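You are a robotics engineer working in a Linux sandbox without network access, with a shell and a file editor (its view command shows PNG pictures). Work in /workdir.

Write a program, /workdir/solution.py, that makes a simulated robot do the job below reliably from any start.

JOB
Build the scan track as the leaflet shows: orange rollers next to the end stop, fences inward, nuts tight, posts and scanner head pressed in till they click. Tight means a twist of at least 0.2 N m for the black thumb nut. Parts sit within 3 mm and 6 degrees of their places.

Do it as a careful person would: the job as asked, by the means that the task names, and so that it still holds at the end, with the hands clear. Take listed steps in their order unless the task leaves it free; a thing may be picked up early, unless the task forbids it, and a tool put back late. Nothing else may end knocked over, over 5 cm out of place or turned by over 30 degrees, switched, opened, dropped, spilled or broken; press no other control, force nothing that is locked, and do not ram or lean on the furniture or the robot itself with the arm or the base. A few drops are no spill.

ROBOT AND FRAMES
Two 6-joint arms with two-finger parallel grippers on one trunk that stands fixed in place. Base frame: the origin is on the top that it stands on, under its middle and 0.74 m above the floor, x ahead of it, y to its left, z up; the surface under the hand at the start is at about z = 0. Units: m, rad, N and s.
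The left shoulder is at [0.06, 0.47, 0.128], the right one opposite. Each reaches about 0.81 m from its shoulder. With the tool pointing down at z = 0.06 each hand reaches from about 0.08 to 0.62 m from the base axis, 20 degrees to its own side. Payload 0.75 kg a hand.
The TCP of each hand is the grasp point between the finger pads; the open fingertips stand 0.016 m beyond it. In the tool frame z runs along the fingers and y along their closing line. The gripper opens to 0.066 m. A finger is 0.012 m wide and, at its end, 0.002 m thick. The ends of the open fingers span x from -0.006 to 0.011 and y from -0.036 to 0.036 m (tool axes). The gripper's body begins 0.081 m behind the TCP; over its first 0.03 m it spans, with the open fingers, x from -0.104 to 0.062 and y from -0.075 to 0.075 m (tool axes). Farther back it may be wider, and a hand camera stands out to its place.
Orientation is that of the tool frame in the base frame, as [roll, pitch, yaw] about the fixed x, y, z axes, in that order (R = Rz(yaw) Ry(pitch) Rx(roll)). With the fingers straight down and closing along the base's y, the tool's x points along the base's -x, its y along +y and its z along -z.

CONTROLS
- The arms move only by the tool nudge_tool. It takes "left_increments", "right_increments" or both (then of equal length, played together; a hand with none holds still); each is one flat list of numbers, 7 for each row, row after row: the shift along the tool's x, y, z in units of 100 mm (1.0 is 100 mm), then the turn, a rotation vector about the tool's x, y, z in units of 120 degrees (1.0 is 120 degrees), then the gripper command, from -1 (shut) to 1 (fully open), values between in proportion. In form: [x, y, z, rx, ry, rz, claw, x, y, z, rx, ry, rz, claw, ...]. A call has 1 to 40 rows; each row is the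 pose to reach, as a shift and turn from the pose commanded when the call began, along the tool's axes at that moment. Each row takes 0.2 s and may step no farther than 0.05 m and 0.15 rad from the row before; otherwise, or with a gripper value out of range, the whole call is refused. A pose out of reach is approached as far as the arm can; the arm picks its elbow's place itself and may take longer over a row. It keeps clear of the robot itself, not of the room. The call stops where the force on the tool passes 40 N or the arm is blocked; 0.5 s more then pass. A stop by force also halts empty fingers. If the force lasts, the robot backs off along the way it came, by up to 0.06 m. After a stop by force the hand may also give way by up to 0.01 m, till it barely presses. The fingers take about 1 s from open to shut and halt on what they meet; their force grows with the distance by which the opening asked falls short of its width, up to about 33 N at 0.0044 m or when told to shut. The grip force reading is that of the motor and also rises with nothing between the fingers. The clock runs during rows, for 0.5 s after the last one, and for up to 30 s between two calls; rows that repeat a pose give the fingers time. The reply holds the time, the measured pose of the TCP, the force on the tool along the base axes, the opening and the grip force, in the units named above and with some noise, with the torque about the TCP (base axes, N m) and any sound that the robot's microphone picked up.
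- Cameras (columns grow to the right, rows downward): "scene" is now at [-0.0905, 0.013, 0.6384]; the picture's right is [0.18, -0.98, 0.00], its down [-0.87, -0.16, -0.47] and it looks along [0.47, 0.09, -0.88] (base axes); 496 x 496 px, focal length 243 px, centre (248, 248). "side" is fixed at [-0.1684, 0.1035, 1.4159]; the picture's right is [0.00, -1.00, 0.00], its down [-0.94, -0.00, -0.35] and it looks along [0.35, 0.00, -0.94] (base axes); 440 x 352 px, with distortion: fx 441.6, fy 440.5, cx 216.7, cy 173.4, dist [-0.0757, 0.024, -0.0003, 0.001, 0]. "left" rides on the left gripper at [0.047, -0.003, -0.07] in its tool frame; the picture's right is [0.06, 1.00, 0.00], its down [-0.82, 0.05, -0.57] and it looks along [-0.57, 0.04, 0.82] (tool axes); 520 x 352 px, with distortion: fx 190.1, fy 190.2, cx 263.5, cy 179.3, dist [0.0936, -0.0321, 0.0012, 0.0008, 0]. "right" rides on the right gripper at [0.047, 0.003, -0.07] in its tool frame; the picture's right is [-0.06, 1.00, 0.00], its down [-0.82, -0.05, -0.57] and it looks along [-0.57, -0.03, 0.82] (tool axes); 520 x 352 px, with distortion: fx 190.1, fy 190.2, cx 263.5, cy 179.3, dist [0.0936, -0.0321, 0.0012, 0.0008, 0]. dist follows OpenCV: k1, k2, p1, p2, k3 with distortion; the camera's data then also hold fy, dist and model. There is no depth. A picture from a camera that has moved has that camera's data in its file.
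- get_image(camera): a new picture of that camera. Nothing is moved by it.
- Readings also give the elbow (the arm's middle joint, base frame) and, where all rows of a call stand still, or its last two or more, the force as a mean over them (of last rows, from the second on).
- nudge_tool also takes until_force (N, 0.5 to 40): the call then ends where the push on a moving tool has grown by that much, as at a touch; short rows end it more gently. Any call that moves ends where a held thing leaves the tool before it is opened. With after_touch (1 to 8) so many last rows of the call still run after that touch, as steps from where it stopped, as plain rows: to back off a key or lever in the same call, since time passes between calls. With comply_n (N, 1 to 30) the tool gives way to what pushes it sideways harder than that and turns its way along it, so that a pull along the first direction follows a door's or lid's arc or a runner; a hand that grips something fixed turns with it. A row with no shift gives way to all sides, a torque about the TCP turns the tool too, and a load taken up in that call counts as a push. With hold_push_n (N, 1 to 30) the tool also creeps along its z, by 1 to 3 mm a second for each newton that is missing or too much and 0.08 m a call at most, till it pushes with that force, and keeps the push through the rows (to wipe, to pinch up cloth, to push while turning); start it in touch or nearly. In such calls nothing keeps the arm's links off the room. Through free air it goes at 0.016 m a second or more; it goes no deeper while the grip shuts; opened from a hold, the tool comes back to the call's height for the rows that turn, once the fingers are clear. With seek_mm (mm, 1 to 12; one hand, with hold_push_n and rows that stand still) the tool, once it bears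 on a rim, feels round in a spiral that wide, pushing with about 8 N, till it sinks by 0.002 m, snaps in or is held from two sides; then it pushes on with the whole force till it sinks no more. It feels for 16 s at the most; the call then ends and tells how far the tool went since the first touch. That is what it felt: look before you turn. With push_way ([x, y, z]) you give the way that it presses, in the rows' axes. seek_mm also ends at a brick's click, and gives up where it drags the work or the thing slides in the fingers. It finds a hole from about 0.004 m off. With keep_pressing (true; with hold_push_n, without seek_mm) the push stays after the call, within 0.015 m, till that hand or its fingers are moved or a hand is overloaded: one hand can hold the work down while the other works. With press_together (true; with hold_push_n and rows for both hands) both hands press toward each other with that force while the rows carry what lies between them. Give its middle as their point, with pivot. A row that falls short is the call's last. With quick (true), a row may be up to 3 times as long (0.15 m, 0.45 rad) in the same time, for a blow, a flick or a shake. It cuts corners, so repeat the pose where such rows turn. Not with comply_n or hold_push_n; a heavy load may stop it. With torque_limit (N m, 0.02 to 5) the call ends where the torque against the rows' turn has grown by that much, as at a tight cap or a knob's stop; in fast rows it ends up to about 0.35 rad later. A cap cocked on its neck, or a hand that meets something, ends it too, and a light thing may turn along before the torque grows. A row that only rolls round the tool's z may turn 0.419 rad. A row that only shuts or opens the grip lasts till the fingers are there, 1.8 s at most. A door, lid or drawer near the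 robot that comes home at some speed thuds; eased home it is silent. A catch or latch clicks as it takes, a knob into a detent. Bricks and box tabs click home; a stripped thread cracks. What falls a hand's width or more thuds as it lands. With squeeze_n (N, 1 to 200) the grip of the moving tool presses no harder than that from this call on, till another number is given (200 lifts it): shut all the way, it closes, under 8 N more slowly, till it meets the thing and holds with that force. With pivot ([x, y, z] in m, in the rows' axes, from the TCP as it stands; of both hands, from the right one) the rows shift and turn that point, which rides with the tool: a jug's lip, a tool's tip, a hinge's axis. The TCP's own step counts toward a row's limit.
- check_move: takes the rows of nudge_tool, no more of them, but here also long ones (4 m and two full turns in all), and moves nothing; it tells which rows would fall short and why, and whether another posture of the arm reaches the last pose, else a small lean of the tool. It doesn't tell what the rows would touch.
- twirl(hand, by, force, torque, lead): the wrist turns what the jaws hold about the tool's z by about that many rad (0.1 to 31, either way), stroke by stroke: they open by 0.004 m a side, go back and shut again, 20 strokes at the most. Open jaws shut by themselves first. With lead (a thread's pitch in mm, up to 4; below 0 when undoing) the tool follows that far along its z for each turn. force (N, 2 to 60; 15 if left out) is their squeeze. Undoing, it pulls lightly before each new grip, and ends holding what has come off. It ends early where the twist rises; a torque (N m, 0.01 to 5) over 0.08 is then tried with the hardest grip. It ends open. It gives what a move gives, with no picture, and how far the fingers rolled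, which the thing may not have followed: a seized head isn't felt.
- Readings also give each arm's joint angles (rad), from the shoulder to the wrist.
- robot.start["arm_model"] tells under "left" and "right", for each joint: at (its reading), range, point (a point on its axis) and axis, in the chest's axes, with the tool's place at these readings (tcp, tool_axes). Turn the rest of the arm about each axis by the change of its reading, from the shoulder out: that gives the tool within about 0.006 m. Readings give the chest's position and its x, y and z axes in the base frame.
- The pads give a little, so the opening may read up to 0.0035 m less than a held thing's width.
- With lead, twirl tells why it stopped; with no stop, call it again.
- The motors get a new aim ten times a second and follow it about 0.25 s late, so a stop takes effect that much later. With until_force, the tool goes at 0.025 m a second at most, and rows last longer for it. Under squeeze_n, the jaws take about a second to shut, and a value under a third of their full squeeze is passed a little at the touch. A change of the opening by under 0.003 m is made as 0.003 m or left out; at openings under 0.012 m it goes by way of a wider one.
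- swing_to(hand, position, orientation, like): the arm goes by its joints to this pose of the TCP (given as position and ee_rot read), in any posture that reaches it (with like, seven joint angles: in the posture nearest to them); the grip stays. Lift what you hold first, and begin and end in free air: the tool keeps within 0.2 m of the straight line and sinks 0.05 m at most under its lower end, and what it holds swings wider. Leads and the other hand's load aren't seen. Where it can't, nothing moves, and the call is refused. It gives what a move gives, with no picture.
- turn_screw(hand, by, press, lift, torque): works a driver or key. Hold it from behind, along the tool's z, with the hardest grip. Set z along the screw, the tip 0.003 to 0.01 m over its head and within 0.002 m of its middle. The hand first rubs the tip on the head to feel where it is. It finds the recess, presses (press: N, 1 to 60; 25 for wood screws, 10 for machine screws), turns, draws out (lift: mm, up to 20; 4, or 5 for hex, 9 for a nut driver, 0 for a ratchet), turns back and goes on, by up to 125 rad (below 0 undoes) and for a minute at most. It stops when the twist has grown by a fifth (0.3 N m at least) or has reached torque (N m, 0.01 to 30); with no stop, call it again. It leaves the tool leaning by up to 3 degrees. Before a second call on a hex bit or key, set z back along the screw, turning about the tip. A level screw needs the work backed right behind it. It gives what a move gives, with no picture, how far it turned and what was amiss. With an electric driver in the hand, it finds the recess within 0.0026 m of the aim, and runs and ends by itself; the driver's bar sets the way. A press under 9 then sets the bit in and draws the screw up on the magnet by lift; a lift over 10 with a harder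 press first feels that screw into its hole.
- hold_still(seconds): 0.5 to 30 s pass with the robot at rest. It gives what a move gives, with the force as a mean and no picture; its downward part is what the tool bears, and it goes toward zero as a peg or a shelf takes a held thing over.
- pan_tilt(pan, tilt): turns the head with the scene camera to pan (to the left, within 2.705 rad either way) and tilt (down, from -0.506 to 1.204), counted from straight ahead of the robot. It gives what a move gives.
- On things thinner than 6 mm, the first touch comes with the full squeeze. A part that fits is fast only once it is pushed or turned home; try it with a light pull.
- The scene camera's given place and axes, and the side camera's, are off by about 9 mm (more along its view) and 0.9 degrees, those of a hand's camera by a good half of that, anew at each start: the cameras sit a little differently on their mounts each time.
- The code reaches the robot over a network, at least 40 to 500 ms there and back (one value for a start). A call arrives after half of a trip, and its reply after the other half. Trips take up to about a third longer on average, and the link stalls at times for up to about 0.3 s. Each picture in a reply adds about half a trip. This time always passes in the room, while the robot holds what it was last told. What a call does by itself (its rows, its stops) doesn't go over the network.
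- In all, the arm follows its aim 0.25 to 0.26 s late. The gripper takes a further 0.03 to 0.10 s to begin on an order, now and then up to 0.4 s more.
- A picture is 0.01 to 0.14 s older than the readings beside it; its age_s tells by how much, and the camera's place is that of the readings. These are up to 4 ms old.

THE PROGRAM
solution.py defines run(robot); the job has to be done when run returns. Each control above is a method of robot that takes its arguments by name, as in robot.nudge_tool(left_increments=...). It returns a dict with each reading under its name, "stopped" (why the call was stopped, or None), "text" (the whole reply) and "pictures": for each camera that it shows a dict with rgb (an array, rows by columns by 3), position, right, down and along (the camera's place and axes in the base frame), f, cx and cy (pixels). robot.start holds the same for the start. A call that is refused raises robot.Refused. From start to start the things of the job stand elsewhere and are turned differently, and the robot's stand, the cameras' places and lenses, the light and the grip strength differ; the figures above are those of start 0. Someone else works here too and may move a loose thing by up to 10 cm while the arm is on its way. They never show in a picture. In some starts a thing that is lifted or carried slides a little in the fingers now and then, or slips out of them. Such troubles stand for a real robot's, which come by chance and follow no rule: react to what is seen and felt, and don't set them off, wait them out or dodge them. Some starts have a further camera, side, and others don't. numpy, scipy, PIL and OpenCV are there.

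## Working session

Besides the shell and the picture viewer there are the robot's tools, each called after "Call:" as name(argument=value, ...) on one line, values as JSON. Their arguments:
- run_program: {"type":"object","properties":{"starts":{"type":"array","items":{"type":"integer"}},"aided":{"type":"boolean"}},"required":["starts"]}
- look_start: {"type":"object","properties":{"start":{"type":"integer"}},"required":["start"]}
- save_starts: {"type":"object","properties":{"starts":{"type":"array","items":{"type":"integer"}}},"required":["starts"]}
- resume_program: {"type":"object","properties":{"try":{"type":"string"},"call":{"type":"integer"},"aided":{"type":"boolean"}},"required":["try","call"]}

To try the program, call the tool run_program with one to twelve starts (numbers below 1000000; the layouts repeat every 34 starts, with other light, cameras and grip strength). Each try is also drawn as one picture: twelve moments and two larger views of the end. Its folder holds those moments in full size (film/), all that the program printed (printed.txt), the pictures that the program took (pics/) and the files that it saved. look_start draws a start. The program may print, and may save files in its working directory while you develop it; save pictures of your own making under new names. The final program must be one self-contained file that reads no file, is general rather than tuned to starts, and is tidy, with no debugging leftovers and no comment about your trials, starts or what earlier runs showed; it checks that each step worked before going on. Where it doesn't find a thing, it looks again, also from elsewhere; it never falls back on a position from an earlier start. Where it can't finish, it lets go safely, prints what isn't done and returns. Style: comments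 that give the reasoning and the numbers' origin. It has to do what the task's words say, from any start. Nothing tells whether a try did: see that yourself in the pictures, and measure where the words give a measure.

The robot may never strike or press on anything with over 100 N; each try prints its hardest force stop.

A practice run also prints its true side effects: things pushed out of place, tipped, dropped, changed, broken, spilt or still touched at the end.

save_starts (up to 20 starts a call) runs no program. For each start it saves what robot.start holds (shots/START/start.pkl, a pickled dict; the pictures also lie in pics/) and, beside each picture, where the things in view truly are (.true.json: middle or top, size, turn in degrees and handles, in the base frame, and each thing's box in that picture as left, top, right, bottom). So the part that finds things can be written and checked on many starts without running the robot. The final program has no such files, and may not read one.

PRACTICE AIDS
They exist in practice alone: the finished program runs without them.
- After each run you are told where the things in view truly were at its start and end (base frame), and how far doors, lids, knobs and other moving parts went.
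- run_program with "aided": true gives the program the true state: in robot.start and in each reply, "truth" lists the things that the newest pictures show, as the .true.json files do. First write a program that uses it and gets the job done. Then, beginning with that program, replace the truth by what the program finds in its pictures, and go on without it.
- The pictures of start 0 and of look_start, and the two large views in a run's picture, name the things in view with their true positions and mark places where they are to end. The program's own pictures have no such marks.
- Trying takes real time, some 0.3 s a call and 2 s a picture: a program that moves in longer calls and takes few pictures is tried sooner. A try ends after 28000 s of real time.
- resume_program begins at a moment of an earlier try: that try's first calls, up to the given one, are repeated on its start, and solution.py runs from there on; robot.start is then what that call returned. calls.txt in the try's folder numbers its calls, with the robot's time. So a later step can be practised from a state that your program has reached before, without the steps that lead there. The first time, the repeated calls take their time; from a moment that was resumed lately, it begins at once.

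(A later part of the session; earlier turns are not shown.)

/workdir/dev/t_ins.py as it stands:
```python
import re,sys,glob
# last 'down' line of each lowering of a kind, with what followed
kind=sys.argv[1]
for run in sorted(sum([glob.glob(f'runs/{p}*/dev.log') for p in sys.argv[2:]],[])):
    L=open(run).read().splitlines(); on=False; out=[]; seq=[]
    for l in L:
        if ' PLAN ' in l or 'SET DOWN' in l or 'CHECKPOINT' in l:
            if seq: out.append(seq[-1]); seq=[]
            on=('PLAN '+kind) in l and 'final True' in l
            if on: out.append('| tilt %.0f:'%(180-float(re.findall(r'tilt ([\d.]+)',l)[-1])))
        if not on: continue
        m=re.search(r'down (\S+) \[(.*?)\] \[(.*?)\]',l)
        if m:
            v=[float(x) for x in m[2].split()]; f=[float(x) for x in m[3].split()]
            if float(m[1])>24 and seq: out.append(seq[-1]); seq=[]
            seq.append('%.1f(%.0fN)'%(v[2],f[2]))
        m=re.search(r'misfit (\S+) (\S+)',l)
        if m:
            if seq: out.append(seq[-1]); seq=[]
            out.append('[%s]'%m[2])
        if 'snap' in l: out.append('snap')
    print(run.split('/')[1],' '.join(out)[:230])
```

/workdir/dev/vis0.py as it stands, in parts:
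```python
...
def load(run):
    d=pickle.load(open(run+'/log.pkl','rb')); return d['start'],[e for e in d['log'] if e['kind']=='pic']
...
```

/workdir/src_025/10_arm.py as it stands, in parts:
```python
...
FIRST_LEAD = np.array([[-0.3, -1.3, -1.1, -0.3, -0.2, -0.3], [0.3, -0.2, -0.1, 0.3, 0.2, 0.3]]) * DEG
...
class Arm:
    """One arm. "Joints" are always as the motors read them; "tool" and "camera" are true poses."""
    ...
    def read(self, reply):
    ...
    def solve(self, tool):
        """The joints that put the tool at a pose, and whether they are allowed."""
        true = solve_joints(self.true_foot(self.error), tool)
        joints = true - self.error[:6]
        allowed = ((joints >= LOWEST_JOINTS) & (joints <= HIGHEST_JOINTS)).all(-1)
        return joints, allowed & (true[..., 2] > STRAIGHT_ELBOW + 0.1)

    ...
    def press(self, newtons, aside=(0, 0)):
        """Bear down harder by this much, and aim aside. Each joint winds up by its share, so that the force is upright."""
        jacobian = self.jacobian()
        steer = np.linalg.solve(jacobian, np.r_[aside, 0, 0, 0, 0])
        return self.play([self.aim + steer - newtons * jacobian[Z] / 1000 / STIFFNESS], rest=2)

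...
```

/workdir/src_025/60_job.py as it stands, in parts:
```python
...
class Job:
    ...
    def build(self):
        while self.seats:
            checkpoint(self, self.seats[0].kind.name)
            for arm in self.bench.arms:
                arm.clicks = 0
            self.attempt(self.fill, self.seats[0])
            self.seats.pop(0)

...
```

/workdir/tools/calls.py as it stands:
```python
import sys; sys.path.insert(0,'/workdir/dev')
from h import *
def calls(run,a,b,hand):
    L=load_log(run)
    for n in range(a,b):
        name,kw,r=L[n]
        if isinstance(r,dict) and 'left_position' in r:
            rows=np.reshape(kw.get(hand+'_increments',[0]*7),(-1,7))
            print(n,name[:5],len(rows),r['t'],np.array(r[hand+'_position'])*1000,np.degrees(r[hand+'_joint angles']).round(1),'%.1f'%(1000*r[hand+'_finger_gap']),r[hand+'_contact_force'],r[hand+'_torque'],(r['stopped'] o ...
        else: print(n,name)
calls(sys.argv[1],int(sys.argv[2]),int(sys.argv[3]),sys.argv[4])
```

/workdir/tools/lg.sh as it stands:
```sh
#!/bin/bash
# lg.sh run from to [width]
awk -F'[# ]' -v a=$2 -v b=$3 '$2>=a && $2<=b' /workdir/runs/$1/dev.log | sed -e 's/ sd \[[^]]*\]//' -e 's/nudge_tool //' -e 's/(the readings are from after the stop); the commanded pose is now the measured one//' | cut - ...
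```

```bash
cd /workdir
grep -n "PLAN post\|TROUBLE\|RESULT post\|SET DOWN\|CHECKPOINT post\|CHECKPOINT beam\|PLAN scan" runs/025_start203/dev.log | cut -c1-170; PYTHONPATH=dev:$PYTHONPATH python3 dev/t_ins.py "post" 022 024 025 | cut -c1-200
```

```text
221:#239 TROUBLE the end stop is not where it was
566:#760 CHECKPOINT post real 1826 s
567:#760 PLAN post right cost 2.0 final True (469.3 -291.5 105.4|yaw -105.9 tilt 160.3) (203.4 112.7 117.1|yaw -101.2 tilt 160.0)
816:#930 TROUBLE the post does not go into its place
817:#931 SET DOWN post cost 6.9 (468.5 -292.8 19.4|yaw -0.1 tilt 0.2)
830:#948 PLAN post right cost 2.0 final True (468.0 -168.2 104.6|yaw -45.0 tilt 160.3) (203.7 112.7 116.4|yaw -101.2 tilt 160.0)
1076:#1109 TROUBLE the post does not go into its place
1077:#1110 SET DOWN post cost 6.1 (468.8 -168.5 20.1|yaw -0.1 tilt 0.2)
1105:#1128 PLAN post right cost 2.1 final True (468.7 -169.2 105.6|yaw 120.0 tilt 160.4) (203.0 113.0 115.4|yaw -131.2 tilt 159.8)
1281:#1286 TROUBLE the post does not go into its place
1282:#1287 SET DOWN post cost 5.9 (467.8 -168.7 19.5|yaw -0.0 tilt 0.5)
1303:#1305 PLAN post right cost 2.1 final True (468.9 -292.8 104.0|yaw 149.9 tilt 160.3) (202.9 112.9 115.2|yaw -131.0 tilt 159.8)
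1438:#1460 TROUBLE the post does not go into its place
1439:#1461 SET DOWN post cost 7.1 (469.3 -293.0 18.8|yaw -0.1 tilt 0.2)
1480:#1486 PLAN post right cost 2.2 final True (468.5 -168.8 104.0|yaw 150.0 tilt 160.4) (202.9 112.9 115.2|yaw -71.0 tilt 160.3)
1733:#1651 TROUBLE the post does not go into its place
1734:#1652 SET DOWN post cost 6.2 (470.3 -168.1 19.6|yaw -0.0 tilt 0.1)
1762:#1669 PLAN post right cost 2.2 final True (469.7 -292.8 104.0|yaw -165.1 tilt 160.2) (202.1 113.5 115.1|yaw -71.3 tilt 160.4)
2014:#1830 TROUBLE the post does not go into its place
2015:#1831 SET DOWN post cost 7.2 (470.0 -293.1 18.8|yaw -0.0 tilt 0.0)
2042:#1849 PLAN post right cost 2.8 final True (470.1 -168.7 104.9|yaw -59.9 tilt 160.3) (201.8 113.4 114.6|yaw 108.8 tilt 160.4)
2219:#2016 RESULT post [0.7 -0.9 2.4|0.1 0.0 0.0]
2220:#2016 PLAN post left cost 0.0 final False (203.5 110.9 168.9|yaw 93.6 tilt 179.3) None
2234:#2034 CHECKPOINT post real 4121 s
2235:#2034 PLAN post right cost 8.5 final True (465.8 -286.5 103.8|yaw 119.9 tilt 140.1) (410.6 119.0 117.3|yaw -115.7 tilt 140.0)
2417:#2203 TROUBLE the post does not go into its place
2418:#2204 SET DOWN post cost 13.5 (469.2 -169.1 19.5|yaw -0.1 tilt 0.3)
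2446:#2221 PLAN post right cost 10.4 final True (473.4 -176.0 104.3|yaw -60.1 tilt 140.1) (410.0 118.4 117.7|yaw -115.6 tilt 140.0)
2542:#2300 RESULT post [0.5 1.1 1.3|-0.4 0.3 0.0]
2543:#2300 PLAN post left cost 0.1 final False (415.6 126.7 169.9|yaw -116.2 tilt 179.8) None
2557:#2316 CHECKPOINT beam real 4609 s
2598:#2366 PLAN scanner head right cost 7.4 final True (509.0 -231.4 35.6|yaw -161.0 tilt 145.0) (306.0 115.5 188.0|yaw -115.2 tilt 145.0)
2643:#2395 PLAN scanner head left cost 0.0 final True (311.5 120.2 199.7|yaw -176.4 tilt 176.5) (309.2 121.7 187.7|yaw -176.4 tilt 179.5)
2673:#2422 PLAN scanner head left cost 0.0 final False (312.6 120.0 217.5|yaw -176.3 tilt 179.4) None
022_start100 | tilt 0: 1.6(6N) [1.9] [2.8] | tilt 15: 1.6(10N) [1.7] [1.7]
022_start11 | tilt 15: 1.8(7N) [1.4] [1.8] | tilt 35: 16.1(8N) 1.8(7N) [2.0] [1.6]
022_start13 | tilt 5: 0.3(9N) [0.1] [0.3] | tilt 15: 1.5(11N) [1.4] [1.7]
022_start15 | tilt 0: 1.4(10N) [1.9] [2.6] | tilt 15: 2.0(10N) [2.0] [1.8]
022_start17 | tilt 5: 1.8(7N) [1.6] [2.1] | tilt 10: 1.0(10N) [1.5] [1.5]
022_start18 | tilt 0: 1.5(11N) [1.6] [2.4] | tilt 5: 1.1(8N) [1.4] [1.5]
022_start20 | tilt 5: 1.5(8N) [1.8] [1.6] | tilt 30: 1.6(7N) [2.2] [2.1]
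022_start21 | tilt 0: 1.4(7N) [1.5] [2.9] | tilt 15: 1.5(7N) [1.9] [2.4]
022_start22 | tilt 0: 1.3(7N) [1.9] [3.2] | tilt 25: 1.8(9N) [2.1] [2.0]
022_start25 | tilt 25: 16.2(2N) 0.9(7N) [1.4] [1.4] | tilt 40: 14.6(6N) 16.2(7N) 16.0(10N) 1.5(6N) [1.9] [1.6]
022_start28 | tilt 0: 1.1(11N) [1.3] [2.0] | tilt 10: 0.2(12N) [0.8] [1.0]
022_start29 | tilt 15: 1.5(11N) [1.7] [2.6] | tilt 30: 15.3(9N) 15.0(9N) 0.3(7N) [0.9] [0.9]
024_start109 | tilt 0: 2.2(10N) [2.4] [2.4] | tilt 20: 2.4(7N) [2.3] [2.3]
024_start110 
024_start126 | tilt 35: 1.9(8N) [2.4] [2.5] | tilt 45: 17.2(10N) 17.3(9N) 17.2(12N) 2.3(7N) [2.5] [2.3]
024_start128 | tilt 5: 1.5(10N) [1.6] [2.4] | tilt 35: 1.9(6N) [2.2] [1.9]
024_start132 | tilt 10: 1.3(10N) [1.7] [2.2] | tilt 30: 1.0(8N) [1.6] [1.5]
024_start134 | tilt 0: 1.1(7N) [1.2] [2.1] | tilt 10: 1.2(12N) [1.3] [1.5]
024_start135 | tilt 20: 15.6(10N) 15.4(10N) 1.2(8N) [1.4] [1.3] | tilt 40: 2.4(8N) [2.7] [2.5]
024_start136 | tilt 40: 1.7(6N) [1.8] [2.4] | tilt 15: 1.9(6N) [2.0] [1.8]
024_start137 | tilt 25: 2.4(10N) [2.4] [2.4] | tilt 20: 2.5(12N) [2.1] [1.8]
024_start138 | tilt 0: 0.9(10N) [1.1] [1.8] | tilt 10: 0.9(9N) [1.2] [1.4]
024_start152 | tilt 35: 1.1(7N) [1.1] [1.5] | tilt 45: 16.0(9N) 15.9(11N) 16.2(10N) 15.5(12N) 15.8(10N) 15.7(9N) 15.8(11N) 15.8(10N) 0.9(6N) [0.4] [0.5]
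024_start155 | tilt 30: 0.8(8N) [1.1] [1.2] | tilt 20: 1.4(7N) [1.7] [2.1]
025_start171 | tilt 25: 1.8(8N) [2.4] | tilt 20: 1.0(7N) [0.8]
025_start172 | tilt 0: 2.0(10N) [3.5] | tilt 10: 16.3(6N) 1.5(11N) [2.5]
025_start177 | tilt 5: 1.1(9N) [1.1] | tilt 20: 16.9(8N) 2.1(11N) [1.8]
025_start178 | tilt 0: 0.9(11N) [2.1] | tilt 0: 0.5(12N) [1.9]
025_start179 | tilt 0: 1.7(7N) [3.3] | tilt 5: 0.7(10N) [2.4]
025_start182 | tilt 0: 0.9(12N) [2.2] | tilt 10: 16.4(10N) 1.7(8N) [1.4]
025_start186 | tilt 35: 15.6(7N) 0.7(8N) [2.1] | tilt 50: 3.1(11N) [2.2]
025_start194 | tilt 35: 16.9(8N) 2.5(7N) [2.2] | tilt 50: 16.3(2N) 18.6(5N) 2.0(5N) [2.0]
025_start197 | tilt 0: 1.8(9N) [2.8] | tilt 15: 1.1(6N) [1.5]
025_start201 | tilt 10: 1.6(7N) [1.7] | tilt 35: 18.1(8N) 1.4(6N) [1.5]
025_start202 | tilt 0: 1.6(9N) [2.4] | tilt 10: 1.5(12N) [1.5]
025_start203 | tilt 20: 16.3(1N) 16.4(2N) 20.4(1N) 16.4(3N) 16.8(1N) 16.4(3N) 18.7(1N) 16.3(2N) 16.5(1N) 16.4(2N) 16.4(1N) 16.3(3N) 16.5(1N) 16.7(1N) 25.0(-1N) 22.6(1N) 16.7(3N) 27.6(1N) | tilt 20: 16
```

```bash
cd /workdir && tools/lg.sh 025_start203 760 812 150 | head -75; python3 tools/calls.py 025_start203 772 792 right | cut -c1-190
```

```text
#760 CHECKPOINT post real 1826 s
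#760 PLAN post right cost 2.0 final True (469.3 -291.5 105.4|yaw -105.9 tilt 160.3) (203.4 112.7 117.1|yaw -101.2 tilt 160.0)
#764   fit stand (468.4 -230.8 -0.3|yaw -0.0 tilt 0.3) moved [-1.7 -0.8 -0.4|-0.0 -0.2 0.9] score 0.41 [0.41 0.46 0.45] col 0.56
#764   fit post (468.4 -293.2 19.7|yaw -0.0 tilt 0.2) moved [-0.0 -0.5 -0.3|0.1 0.2 -0.0] score 0.47 [0.53 0.47 0.42] col 0.12
#767   fit stand (469.0 -230.6 -0.3|yaw -0.1 tilt 0.3) moved [0.6 0.2 -0.1|0.1 -0.1 -0.0] score 0.50 [0.5 0.5 0.5] col 0.45
#767   fit post (468.5 -292.8 19.4|yaw -0.1 tilt 0.2) moved [-0.3 0.2 -0.2|0.0 0.1 -0.0] score 0.52 [0.57 0.52 0.53] col 0.15
#768   pick 24 [-0.44 -0.75  0.08] [0.7 1.1 1.5]
#769   pick 10 [-0.86 -0.61 -0.25] [-0.4  0.2  0.5]
#771   pick 0 [-1.23 -0.07 -1.55] [1.  0.2 0.2]
#772   closed 14.7 25.2 [1.4 1.3 1.7|-0.2 -0.1 0.3] [-0.89 -0.13  1.46]
#773   lifted 14.7 [ 0.8  1.2 -3.1]
#775   fit frame (310.6 104.4 4.8|yaw -86.2 tilt 0.1) moved [0.3 0.4 -0.4|-0.0 -0.0 0.0] score 0.34 [0.34 0.49 0.56] col 0.09
#775   fit post (214.7 118.3 69.7|yaw 78.2 tilt 1.4) moved [1.4 -1.3 2.1|-1.5 -1.3 -0.2] score 0.48 [0.48 0.54 0.39] col 0.60
#775   fit post (214.7 118.3 69.7|yaw 78.4 tilt 1.5) moved [1.4 -1.3 2.2|-1.5 -1.4 0.0] score 0.49 [0.49 0.54 0.4 ] col 0.60
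#775   fit post (214.7 118.3 69.7|yaw 78.4 tilt 1.4) moved [1.3 -1.2 14.2|-1.5 -1.4 -0.0] score 0.49 [0.49 0.54 0.39] col 0.60
#775   fit post (215.1 123.6 54.3|yaw 78.3 tilt 8.0) moved [6.6 -0.5 10.8|-0.3 -8.3 -0.0] score 0.28 [0.28 0.4  0.23] col 0.78
#775   fit post (215.0 124.9 57.4|yaw 78.7 tilt 2.8) moved [-40.7 -0.4 -1.3|1.4 27.8 -0.0] score 0.22 [0.34 0.22 0.29] col 0.84
#775   fit post (214.7 118.3 69.7|yaw 78.2 tilt 1.5) moved [-20.1 -1.3 4.6|-1.5 13.5 0.0] score 0.48 [0.48 0.54 0.39] col 0.60
#775   fit post (214.7 118.3 69.7|yaw 78.6 tilt 1.4) moved [22.8 -1.3 5.4|-1.5 -16.4 0.0] score 0.49 [0.49 0.54 0.39] col 0.60
#775   fit post (214.6 118.1 69.6|yaw 78.7 tilt 1.7) moved [42.5 -1.3 13.8|-1.4 -28.7 -0.0] score 0.36 [0.36 0.43 0.28] col 0.63
#776   down 25.0 [ 4.25  5.24 35.31] [1.3 4.2 0.5]
#779   down 20.0 [ 2.48  3.45 24.01] [ 2.2  7.4 -0.3]
#780   down 16.0 [ 1.18  2.67 18.61] [2.1 7.8 0.3]
#781   down 12.0 [ 0.47  3.32 17.2 ] [ 1.6  7.9 -0.6]
#782   down 8.0 [ 0.63  3.13 16.31] [1.8 6.5 0.8]
#784   fit frame (310.6 104.6 4.8|yaw -86.2 tilt 0.1) moved [-0.2 -0.1 -0.1|0.0 -0.0 0.0] score 0.29 [0.29 0.41 0.56] col 0.09
#784   fit post (208.2 118.8 66.5|yaw 78.7 tilt 1.1) moved [-0.1 0.5 0.0|0.4 -0.1 0.0] score 0.34 [0.34 0.44 0.37] col 0.63
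#784   fit post (208.2 118.9 66.6|yaw 78.7 tilt 1.1) moved [-0.1 0.5 0.0|0.4 -0.1 -0.0] score 0.34 [0.34 0.44 0.37] col 0.63
#784   fit post (208.2 118.8 66.5|yaw 78.7 tilt 1.1) moved [0.1 0.6 12.0|0.4 -0.1 -0.0] score 0.34 [0.34 0.44 0.37] col 0.63
#784   fit post (208.8 125.3 54.5|yaw 78.4 tilt 8.8) moved [6.5 1.3 11.9|1.2 -7.9 -0.2] score 0.29 [0.29 0.45 0.19] col 0.87
#784   fit post (208.2 118.8 66.6|yaw 78.8 tilt 1.1) moved [-41.4 0.1 11.4|0.3 29.9 0.7] score 0.33 [0.33 0.44 0.37] col 0.63
#784   fit post (208.2 118.9 66.6|yaw 78.7 tilt 1.2) moved [-21.5 0.4 3.0|0.4 14.9 0.4] score 0.34 [0.34 0.44 0.38] col 0.63
#784   fit post (208.2 118.8 66.5|yaw 78.7 tilt 1.1) moved [21.4 0.5 2.7|0.4 -15.0 -0.4] score 0.34 [0.34 0.44 0.37] col 0.63
#784   fit post (208.2 118.8 66.5|yaw 78.6 tilt 1.1) moved [41.4 0.3 10.8|0.5 -30.0 -0.7] score 0.32 [0.32 0.43 0.38] col 0.63
#785   down 25.0 [-0.61  2.89 27.9 ] [2.7 7.7 0.2]
#788   down 20.0 [ 2.27  2.35 23.12] [ 1.1  2.5 -0.8]
#789   down 16.0 [ 0.61  4.38 23.59] [1.7 7.  0.3]
#790   down 12.0 [ 0.59  3.42 16.5 ] [1.7 7.4 0.2]
#791   down 8.0 [ 0.59  3.31 16.4 ] [0.9 6.3 1.8]
#793   fit frame (310.6 104.4 4.8|yaw -86.2 tilt 0.1) moved [-0.0 -0.0 -0.1|0.0 -0.0 -0.0] score 0.28 [0.28 0.44 0.54] col 0.08
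#793   fit post (204.9 119.8 71.0|yaw 79.2 tilt 1.3) moved [0.1 0.2 0.0|0.1 -0.0 0.0] score 0.36 [0.36 0.45 0.4 ] col 0.75
#793   fit post (204.9 119.8 71.0|yaw 79.2 tilt 1.3) moved [0.1 0.2 0.0|0.1 -0.0 0.0] score 0.36 [0.36 0.45 0.4 ] col 0.75
#793   fit post (204.9 119.8 71.0|yaw 79.2 tilt 1.3) moved [0.4 0.1 12.0|0.1 -0.0 -0.0] score 0.36 [0.36 0.45 0.4 ] col 0.71
#793   fit post (205.5 125.7 59.2|yaw 79.0 tilt 8.2) moved [6.3 0.7 12.1|0.8 -6.9 -0.1] score 0.30 [0.3  0.42 0.19] col 0.85
#793   fit post (204.6 117.5 71.0|yaw 79.2 tilt 0.3) moved [-43.2 -0.3 12.6|0.0 31.0 0.6] score 0.24 [0.24 0.39 0.41] col 0.70
#793   fit post (204.9 119.8 71.1|yaw 79.2 tilt 1.3) moved [-21.3 0.1 3.0|0.1 14.9 0.3] score 0.36 [0.36 0.45 0.4 ] col 0.75
#793   fit post (204.9 119.8 71.0|yaw 79.2 tilt 1.3) moved [21.6 0.2 2.7|0.2 -15.0 -0.3] score 0.36 [0.36 0.45 0.41] col 0.75
#793   fit post (204.8 119.5 70.8|yaw 79.3 tilt 3.0) moved [41.5 0.1 10.5|-0.1 -25.7 -0.5] score 0.33 [0.34 0.33 0.35] col 0.65
#794   down 25.0 [ 0.99  2.81 32.83] [0.8 5.2 0.2]
#797   down 20.0 [ 1.54  1.9  23.85] [3.2 7.4 0.9]
#798   down 16.0 [ 1.04  1.67 23.64] [ 0.5  2.5 -1.3]
#799   down 12.0 [ 0.69  3.   20.43] [0.9 6.4 1.1]
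#801   fit frame (310.6 104.4 4.9|yaw -86.2 tilt 0.1) moved [-0.1 -0.0 0.1|0.0 -0.0 0.0] score 0.30 [0.3  0.43 0.56] col 0.08
#801   fit post (204.4 119.9 70.7|yaw 79.1 tilt 1.1) moved [0.0 0.1 -0.0|0.1 -0.1 0.0] score 0.32 [0.32 0.44 0.36] col 0.66
#801   fit post (204.4 119.9 70.7|yaw 79.1 tilt 1.1) moved [0.0 0.1 -0.0|0.1 -0.1 -0.0] score 0.32 [0.32 0.45 0.36] col 0.66
#801   fit post (204.4 119.9 70.7|yaw 79.1 tilt 1.1) moved [0.2 0.1 12.0|0.1 -0.1 -0.0] score 0.32 [0.32 0.44 0.36] col 0.66
#801   fit post (205.0 126.1 57.9|yaw 79.0 tilt 8.1) moved [6.5 0.7 11.0|0.9 -7.0 -0.1] score 0.28 [0.28 0.4  0.21] col 0.82
#801   fit post (204.4 119.9 70.7|yaw 79.1 tilt 1.2) moved [-41.3 -0.1 11.4|0.0 29.9 0.5] score 0.32 [0.32 0.45 0.37] col 0.66
#801   fit post (204.4 119.9 70.7|yaw 79.1 tilt 1.2) moved [-21.4 0.0 3.0|0.1 14.9 0.2] score 0.32 [0.32 0.44 0.36] col 0.66
#801   fit post (204.4 119.9 70.7|yaw 79.1 tilt 1.1) moved [21.5 0.1 2.7|0.1 -15.1 -0.2] score 0.32 [0.32 0.43 0.37] col 0.66
#801   fit post (204.3 119.6 70.4|yaw 79.2 tilt 2.6) moved [41.4 0.1 10.4|-0.2 -26.4 -0.4] score 0.31 [0.31 0.34 0.33] col 0.59
#802   down 25.0 [ 2.12  1.99 27.25] [ 1.1  5.1 -0.7]
#805   down 20.0 [ 0.05  2.57 25.35] [-0.5  3.1 -1.2]
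#806   down 16.0 [ 2.34  2.6  19.65] [1.5 7.8 0.4]
#807   down 12.0 [ 0.46  2.99 16.34] [0.7 4.3 0. ]
#808   down 8.0 [-0.43  3.93 16.43] [1.3 6.3 3. ]
#810   fit frame (310.6 104.4 4.8|yaw -86.2 tilt 0.1) moved [-0.0 -0.1 -0.0|0.0 -0.0 0.0] score 0.29 [0.29 0.44 0.54] col 0.08
#810   fit post (203.5 118.0 69.1|yaw 79.0 tilt 1.1) moved [-0.2 0.0 0.0|0.0 0.2 0.0] score 0.35 [0.35 0.44 0.35] col 0.59
#810   fit post (203.5 118.0 69.1|yaw 79.0 tilt 1.1) moved [-0.3 0.0 -0.0|0.1 0.2 -0.0] score 0.34 [0.34 0.44 0.36] col 0.59
#810   fit post (203.5 118.0 69.1|yaw 79.0 tilt 1.1) moved [0.0 0.0 12.0|0.0 0.2 0.0] score 0.34 [0.34 0.44 0.36] col 0.59
#810   fit post (203.4 117.9 68.8|yaw 79.0 tilt 3.1) moved [0.1 0.1 23.7|-0.3 4.4 0.0] score 0.30 [0.3  0.36 0.3 ] col 0.60
#810   fit post (203.5 118.0 69.1|yaw 79.0 tilt 1.1) moved [-41.5 -0.2 11.6|0.0 30.1 0.4] score 0.33 [0.33 0.44 0.34] col 0.59
#810   fit post (203.5 118.0 69.1|yaw 79.0 tilt 1.1) moved [-21.6 -0.0 3.1|0.0 15.2 0.2] score 0.34 [0.34 0.44 0.34] col 0.59
#810   fit post (203.5 118.0 69.1|yaw 79.0 tilt 1.0) moved [21.2 0.0 2.6|0.1 -14.8 -0.2] score 0.34 [0.34 0.44 0.35] col 0.60
#810   fit post (203.5 118.1 69.1|yaw 79.1 tilt 0.9) moved [41.3 -0.1 10.6|0.1 -29.7 -0.4] score 0.32 [0.32 0.44 0.34] col 0.61
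772 nudge 2 1336.8 [ 468.  -291.7  103.2] [ 16.1  13.6   0.   98.9  19.9  58.4 -67.5] 14.7 [-1.5, -1.1, 0.2] [-0.09, -0.05, 0.02]  last [-0.  0.  0.] [-0.  0. -0.]
773 nudge 4 1338.2 [ 467.2 -294.2  140.1] [ 15.9  11.    0.   95.2  18.6  64.2 -64.6] 14.7 [0.8, 1.2, -3.1] [0.04, -0.04, 0.03]  last [-16.91  -1.19 -46.44] [ 1.84 -0.96  0.04]
774 nudge 37 1346.3 [213.5 118.4 154.9] [74.7 40.5  0.  44.8  2.  74.5 -3.5] 14.7 [0.9, 4.5, 1.2] [-0.07, 0.02, -0.04]  last [-308.37  366.39   89.64] [-4.52 -1.07 -3.46]
775 get_image
776 nudge 3 1350.8 [208.5 118.7 152.6] [74.8 40.4  0.  45.3  3.4 74.4 -4.3] 14.6 [1.3, 4.2, 0.5] [-0.05, -0.01, 0.03]  last [1.6  2.09 3.32] [-1.73  0.6  -0.23]
777 nudge 3 1352.0 [209.1 117.3 141.6] [74.8 40.4  0.  47.3  3.1 73.  -3.9] 14.6 [2.7, 7.0, 1.4] [-0.06, 0.04, 0.05]  last [1.59 1.36 2.42] [ 0.48 -0.3   0.42]
778 nudge 2 1353.0 [206.8 117.9 141.2] [75.  40.4  0.  47.4  3.  72.9 -3.7] 14.6 [1.9, 7.5, 0.8] [-0.03, -0.01, -0.01]  last [-0.27  2.97 -0.39] [-0.03 -0.04 -0.24]
779 nudge 2 1354.0 [206.6 117.8 141.3] [75.1 40.4  0.  47.4  3.  72.8 -3.8] 14.6 [2.2, 7.4, -0.3] [-0.03, 0.08, 0.01]  last [-0.04  1.31  0.06] [ 0.    0.01 -0.17]
780 nudge 2 1355.0 [205.2 117.4 135.9] [75.1 40.3  0.  48.5  3.1 72.  -4.2] 14.6 [2.1, 7.8, 0.3] [-0.07, -0.01, -0.05]  last [1.34 1.12 3.81] [ 0.    0.01 -0.69]
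781 nudge 2 1356.1 [204.3 118.  134.5] [75.3 40.3  0.  48.8  2.9 71.6 -4. ] 14.6 [1.6, 7.9, -0.6] [-0.02, 0.03, 0.05]  last [ 1.37 -0.06  3.76] [-0.    0.    0.55]
782 nudge 2 1357.1 [204.9 117.2 133.6] [75.1 39.9  0.  49.8  3.3 70.8 -4. ] 14.6 [1.8, 6.5, 0.8] [-0.03, 0.02, 0.05]  last [ 1.75 -9.47  3.32] [ 0.02 -0.05  1.08]
783 nudge 2 1358.1 [209.1 118.8 151.6] [74.7 40.6  0.  45.2  3.4 74.4 -4. ] 14.6 [-2.6, -7.6, -1.9] [0.05, -0.02, 0.03]  last [-7.78  0.04 -7.64] [-0.05  0.43 -0.04]
784 get_image
785 nudge 3 1362.3 [203.2 117.9 145.2] [75.6 40.5  0.  46.3  2.4 74.1 -3.7] 14.6 [2.7, 7.7, 0.2] [-0.03, 0.03, 0.02]  last [ 1.59  9.87 -7.82] [ 0.42 -0.32 -1.11]
786 nudge 2 1363.3 [209.3 117.  140.6] [74.9 40.4  0.  47.6  2.8 72.7 -3.7] 14.6 [0.9, 8.9, 1.3] [-0.04, -0.01, 0.01]  last [ 2.14 -9.88  4.32] [-0.   -0.04  1.21]
787 nudge 2 1364.4 [202.5 118.4 140.3] [75.6 40.3  0.  47.7  2.6 72.7 -3.5] 14.6 [2.0, 6.4, -0.5] [0.03, 0.02, 0.08]  last [-0.22 10.16  0.39] [-0.01  0.04 -1.12]
788 nudge 2 1365.4 [206.5 117.1 140.4] [75.1 40.3  0.  47.7  2.6 72.9 -3.5] 14.6 [1.1, 2.5, -0.8] [0.03, 0.03, -0.02]  last [ 0.38 -8.56 -0.28] [ 0.4  -0.    0.65]
789 nudge 2 1366.4 [204.1 118.7 140.9] [75.5 40.3  0.  47.7  2.3 72.5 -3.8] 14.6 [1.7, 7.0, 0.3] [-0.05, 0.08, -0.03]  last [1.14 7.31 3.97] [-0.19  0.01 -1.32]
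790 nudge 3 1367.6 [204.5 118.  133.8] [75.4 40.2  0.  49.2  2.6 71.2 -3.8] 14.6 [1.7, 7.4, 0.2] [-0.05, 0.0, -0.01]  last [ 1.61 -4.93  3.58] [-0.1  -0.03  1.25]
791 nudge 2 1368.7 [204.4 117.4 133.7] [75.4 39.7  0.  50.2  2.6 70.5 -3.8] 14.6 [0.9, 6.3, 1.8] [-0.14, 0.0, 0.01]  last [ 1.38 -0.21  3.76] [ 0.04  0.   -0.02]
```

```bash
cd /workdir && cat > dev/t_replay.py <<'E'
# t_replay.py SRC RUN ck from to : replays a run offline and prints each glide's joint travel, lead and shortfall
import sys,glob,pickle,os,numpy as np,cv2
src,run,ck,a,b=sys.argv[1],sys.argv[2],*map(int,sys.argv[3:6])
for p in sorted(glob.glob(f'/workdir/{src}/[0-8]*.py')): exec(compile(open(p).read(),p,'exec'),globals())
np.set_printoptions(suppress=True,precision=2,linewidth=220,formatter={'float':lambda x:'%5.2f'%x})
log=checkpoint=lambda *a:None; show=show6=lambda *a:''
class R:
    class Refused(Exception): pass
    def __init__(s):
        s.f=open(f'/workdir/runs/{run}/log.pkl','rb'); s.start=pickle.load(s.f)[2]; s.n=ck
        for _ in range(ck): pickle.load(s.f)
    def __getattr__(s,name):
        def call(**kw):
            if s.n>=b: sys.exit()
            s.n+=1; was,_,r=pickle.load(s.f); assert was==name
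            for p in (r.get('pictures') or {}).values(): p['rgb']=cv2.imdecode(p['rgb'],1)
            return r
        return call
robot=R()
class Loader(pickle.Unpickler):
    def persistent_load(s,pid): return robot if pid=='robot' else globals()[pid[6:]] if pid.startswith('class ') else globals()[pid]
job=Loader(open(f'/workdir/runs/{run}/ck/{ck:04d}.pkl','rb')).load()
for arm in job.bench.arms: print(arm.hand,np.degrees(arm.lead[0]),np.degrees(arm.lead[1]))
g=Arm.glide
def glide(s,tool,learn=True,**k):
    j0=s.joints.copy(); goal=s.solve(tool)[0]; r=g(s,tool,learn,**k)
    if robot.n>=a: print(robot.n,'L' if learn else '-','want',np.degrees(goal-j0)[:5],'lead',np.degrees(s.aim-goal)[:5],'short',np.degrees(goal-s.joints)[:5],s.aim_known)
    return r
Arm.glide=glide
job.build()
E
python3 dev/t_replay.py src_025 025_start203 760 768 812
```

```text
Traceback (most recent call last):
  File "/workdir/dev/t_replay.py", line 19, in <module>
    robot=R()
  File "/workdir/dev/t_replay.py", line 10, in __init__
    s.f=open(f'/workdir/runs/{run}/log.pkl','rb'); s.start=pickle.load(s.f)[2]; s.n=ck
        ~~~~^^^^^^^^^^^^^^^^^^^^^^^^^^^^^^^^^^^^^
FileNotFoundError: [Errno 2] No such file or directory: '/workdir/runs/<function run at 0x7f30d132dee0>/log.pkl'
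```

```bash
cd /workdir && sed -i 's/^src,run,ck,a,b=/src,RUN,ck,a,b=/; s/{run}/{RUN}/g' dev/t_replay.py && python3 dev/t_replay.py src_025 025_start203 760 768 812
```

```text
left [-0.23 -1.95 -1.23 -0.11  0.02 -0.10] [ 0.53 -0.37 -0.06  0.03  0.08  0.37]
right [ 0.03 -2.99  0.20 -0.27 -1.00 -0.09] [ 0.69 -1.51  1.20 -0.12 -0.60  0.43]
768 L want [-0.11  0.98  1.00  0.65 -2.09] lead [-0.48 -1.08  0.80  0.33 -0.69] short [ 0.03  0.15 -0.17  0.12  0.07] True
769 L want [ 0.60  1.39  0.72  0.42 -2.13] lead [ 0.11 -0.97  0.68  0.42 -0.64] short [ 0.09  0.05 -0.12 -0.08 -0.15] True
770 L want [ 0.49  0.99  0.44  0.16 -1.69] lead [ 0.17 -0.94  0.60  0.37 -0.75] short [-0.29  0.13 -0.02  0.18  0.14] True
771 L want [-0.29  0.13 -0.02  0.18  0.14] lead [-0.52 -0.85  0.57  0.49 -0.45] short [-0.03  0.04 -0.38 -0.07  0.22] True
773 - want [ 0.01 -2.13 -3.83 -1.08  5.62] lead [-0.45 -2.69 -0.11 -0.03 -0.29] short [ 0.21  0.51 -0.11  0.27 -0.29] True
776 L want [ 0.50 -1.24  4.48  0.81 -2.08] lead [-0.04 -2.69  0.58  0.44 -0.58] short [ 0.47 -0.79  3.19 -0.48 -1.54] True
777 L want [ 0.47 -0.83  4.21 -0.47 -2.52] lead [ 0.28 -3.25  1.20 -0.17 -1.00] short [ 0.44 -0.82  2.22 -0.13 -1.07] True
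778 L want [ 0.44 -0.82  2.22 -0.13 -1.07] lead [ 0.59 -3.30  1.20 -0.26 -1.00] short [ 0.21 -0.81  2.13 -0.09 -0.99] True
779 L want [ 0.21 -0.81  2.13 -0.09 -0.99] lead [ 0.74 -3.30  1.20 -0.32 -1.00] short [ 0.19 -0.76  2.07 -0.08 -0.97] True
780 - want [ 0.19 -0.77  2.85 -0.07 -1.74] lead [ 0.87 -3.30  1.20 -0.38 -1.00] short [ 0.07 -0.75  1.82 -0.09 -0.98] True
781 - want [ 0.08 -0.74  2.57 -0.07 -1.74] lead [ 0.87 -3.30  1.20 -0.38 -1.00] short [-0.07 -0.77  2.35  0.09 -1.42] True
782 - want [-0.07 -0.75  3.08  0.10 -2.16] lead [-0.15 -3.30  1.20  0.02 -1.00] short [ 0.11 -0.22  1.86 -0.26 -1.15] True
783 - want [-0.01  0.09 -2.39 -0.04  2.30] lead [-0.04 -1.77  0.20 -0.24 -0.60] short [ 0.41 -0.67  2.35 -0.19 -1.41] True
785 L want [ 0.71 -1.35  4.10 -1.05 -1.98] lead [ 0.87 -3.30  1.20 -0.38 -1.00] short [-0.18 -0.80  1.98  0.13 -1.12] True
786 L want [-0.18 -0.83  3.00  0.14 -2.11] lead [-0.21 -3.30  1.20  0.06 -1.00] short [ 0.53 -0.67  1.75 -0.30 -0.76] True
787 L want [ 0.53 -0.67  1.75 -0.30 -0.76] lead [ 0.90 -3.30  1.20 -0.38 -1.00] short [-0.17 -0.63  1.64 -0.15 -0.73] True
788 L want [-0.17 -0.63  1.64 -0.15 -0.73] lead [ 0.11 -3.30  1.20 -0.48 -1.00] short [ 0.22 -0.65  1.72 -0.14 -0.91] True
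789 - want [ 0.23 -0.66  2.51 -0.13 -1.68] lead [ 0.85 -3.30  1.20 -0.58 -1.00] short [-0.14 -0.55  2.31  0.21 -1.18] True
790 - want [-0.14 -0.54  3.07  0.22 -1.94] lead [ 0.27 -3.30  1.20 -0.24 -1.00] short [-0.01 -0.55  1.78 -0.05 -0.89] True
791 - want [-0.00 -0.53  2.51 -0.04 -1.63] lead [ 0.27 -3.30  1.20 -0.29 -1.00] short [ 0.01 -0.01  1.47 -0.07 -0.78] True
792 - want [-0.01  0.08 -2.36 -0.03  2.28] lead [ 0.28 -2.20  0.20 -0.36 -0.60] short [ 0.02 -0.18  2.26 -0.07 -1.39] True
794 L want [ 0.16 -0.52  3.36 -0.41 -1.53] lead [ 0.85 -3.30  1.20 -0.58 -1.00] short [-0.11 -0.12  1.60  0.30 -0.85] True
795 L want [-0.11 -0.17  2.63  0.31 -1.84] lead [ 0.24 -3.30  1.20 -0.15 -1.00] short [-0.06 -0.20  1.47  0.08 -0.55] True
796 L want [-0.06 -0.20  1.47  0.08 -0.55] lead [ 0.20 -3.30  1.20 -0.10 -1.00] short [ 0.19 -0.23  1.54 -0.54 -0.68] True
797 L want [ 0.19 -0.23  1.54 -0.54 -0.68] lead [ 0.75 -3.30  1.20 -0.51 -1.00] short [ 0.20  0.00  0.62 -0.23 -0.14] True
798 - want [ 0.21 -0.01  1.41 -0.22 -0.92] lead [ 0.89 -3.30  1.20 -0.67 -1.00] short [-0.08 -0.14  1.64  0.31 -1.17] True
799 - want [-0.08 -0.13  2.40  0.32 -1.94] lead [ 0.26 -3.30  1.20 -0.40 -1.00] short [-0.10 -0.06  1.60  0.22 -0.92] True
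800 - want [-0.00  0.07 -1.58 -0.02  1.50] lead [ 0.26 -2.20  0.20 -0.40 -0.60] short [ 0.03 -0.46  2.76 -0.01 -1.84] True
802 L want [-0.15 -1.27  4.70 -0.01 -2.28] lead [ 0.26 -3.30  1.20 -0.56 -1.00] short [ 0.13 -0.38  1.06  0.04 -0.41] True
803 L want [ 0.13 -0.42  2.08  0.05 -1.39] lead [ 0.93 -3.30  1.20 -0.52 -1.00] short [-0.15 -0.52  2.22  0.16 -1.35] True
804 L want [-0.15 -0.52  2.22  0.16 -1.35] lead [ 0.30 -3.30  1.20 -0.40 -1.00] short [-0.00 -0.39  1.62  0.00 -0.80] True
805 L want [-0.00 -0.39  1.62  0.00 -0.80] lead [ 0.30 -3.30  1.20 -0.40 -1.00] short [ 0.03 -0.42  1.71 -0.16 -1.03] True
806 - want [ 0.03 -0.43  2.49 -0.15 -1.80] lead [ 0.33 -3.30  1.20 -0.67 -1.00] short [ 0.07 -0.37  1.29  0.22 -0.51] True
807 - want [ 0.07 -0.36  2.04  0.23 -1.27] lead [ 0.82 -3.30  1.20 -0.40 -1.00] short [-0.11 -0.33  1.35  0.20 -0.62] True
808 - want [-0.11 -0.31  2.07  0.21 -1.36] lead [ 0.30 -3.30  1.20 -0.40 -1.00] short [-0.10  0.03  1.38 -0.07 -0.63] True
809 - want [-0.01  0.06 -2.32 -0.03  2.26] lead [ 0.30 -2.20  0.20 -0.46 -0.60] short [ 0.01  0.04  1.55 -0.12 -1.02] True
811 L want [-0.08  0.17  1.81 -0.30 -0.87] lead [ 0.30 -2.20  1.20 -0.67 -1.00] short [-0.02 -0.08  1.48 -0.03 -0.74] True
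812 L want [-0.01 -0.12  2.52 -0.02 -1.73] lead [ 0.29 -3.30  1.20 -0.69 -1.00] short [-0.05 -0.11  1.88  0.32 -1.09] True
```

```bash
cd /workdir && cat > dev/t_leads.py <<'E'
from h import *
for d in sorted(sum([glob.glob(f'runs/{p}*') for p in sys.argv[1:]],[])):
    rows={0:[],1:[]}
    for f in sorted(glob.glob(d+'/ck/*.pkl')):
        job=Loader(open(f,'rb')).load()
        for i,a in enumerate(job.bench.arms):
            m=np.degrees(a.lead.mean(0)-FIRST_LEAD.mean(0)); rows[i].append('%d'%min(9,round(10*max(abs(m[2])/1.3,abs(m[4])/.8,abs(m[0])/.7,abs(m[3])/.7))))
    print(d[5:],'L',''.join(rows[0]),'R',''.join(rows[1]))
E
PYTHONPATH=dev:$PYTHONPATH python3 dev/t_leads.py 022 024 025; grep -c "" runs/025_start203/calls.txt; grep -n swing runs/025_start203/calls.txt | awk -F: '{printf "%s ", $1}'; echo; grep "TEXT\|STOPPED" runs/025_start203/dev.log | cut -c1-200 | head -20
```

```text
022_start100 L 014141322226222222 R 000000021232321324
022_start11 L 021222233252111424 R 000000003333334232
022_start13 L 012242323244224311 R 000000005553451263
022_start15 L 022111322262222355 R 000000002114571132
022_start17 L 022223411242333355 R 000000003331672232
022_start18 L 012122466663333333 R 000000001522162011
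022_start20 L 011211222241222722 R 000000001222332333
022_start21 L 042212422233222577 R 000000003223671134
022_start22 L 033312133343111322 R 000000002224532324
022_start25 L 013324322424322367 R 000000003333777623
022_start28 L 022312255552222222 R 000000003125771242
022_start29 L 021121211212211244 R 000000002220224233
024_start109 L 011220233132111444 R 000000001152373471
024_start110 L 03523129922122 R 00000000221374
024_start126 L 030221233352120143 R 000000002222352994
024_start128 L 012212533242111355 R 000000002223532263
024_start132 L 012014333232222335 R 000000002224252342
024_start134 L 022222533335333333 R 000000023441232132
024_start135 L 042412322311221124 R 000000001111799997
024_start136 L 012132122223311342 R 000000004444445598
024_start137 L 032131232352211334 R 000000005555555544
024_start138 L 012322444443111111 R 000000003533662622
024_start152 L 032112211435321212 R 000000001111158888
024_start155 L 021363422213237223 R 000000002222222244
025_start171 L 023121222325122331 R 000000003333333322
025_start172 L 013232344441222222 R 000000002222474161
025_start177 L 023123211121111577 R 000000003230242243
025_start178 L 032132444445222222 R 000000002134481222
025_start179 L 012221311331222222 R 000000003332922321
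025_start182 L 021123322521222255 R 000000001113344354
025_start186 L 031242222245333232 R 000000002222235887
025_start194 L 021123244231121132 R 000000002222347695
025_start197 L 043113677774333333 R 000000003236592233
025_start201 L 021132111123222332 R 000000002222761232
025_start202 L 044224922222222222 R 000000021533132324
025_start203 L 022223222123212311 R 000000002222579999
2442
1 3 450 517 559 647 761 
#440 STOPPED nudge_tool stopped in row 6 (left hand): the torque grew by the amount asked; the commanded pose is now the measured one
#513 STOPPED nudge_tool stopped in row 2 (left hand): the held thing left the tool; the commanded pose is now the measured one
#548 STOPPED nudge_tool stopped in row 4 (left hand): the torque grew by the amount asked; the commanded pose is now the measured one
#637 STOPPED nudge_tool stopped in row 32 (left hand): the torque grew by the amount asked; the commanded pose is now the measured one
#750 STOPPED nudge_tool stopped in row 9 (left hand): the torque grew by the amount asked; the commanded pose is now the measured one
#2030 TEXT nudge_tool heard: snap
#2312 TEXT nudge_tool heard: snap
#2437 TEXT nudge_tool heard: snap
```

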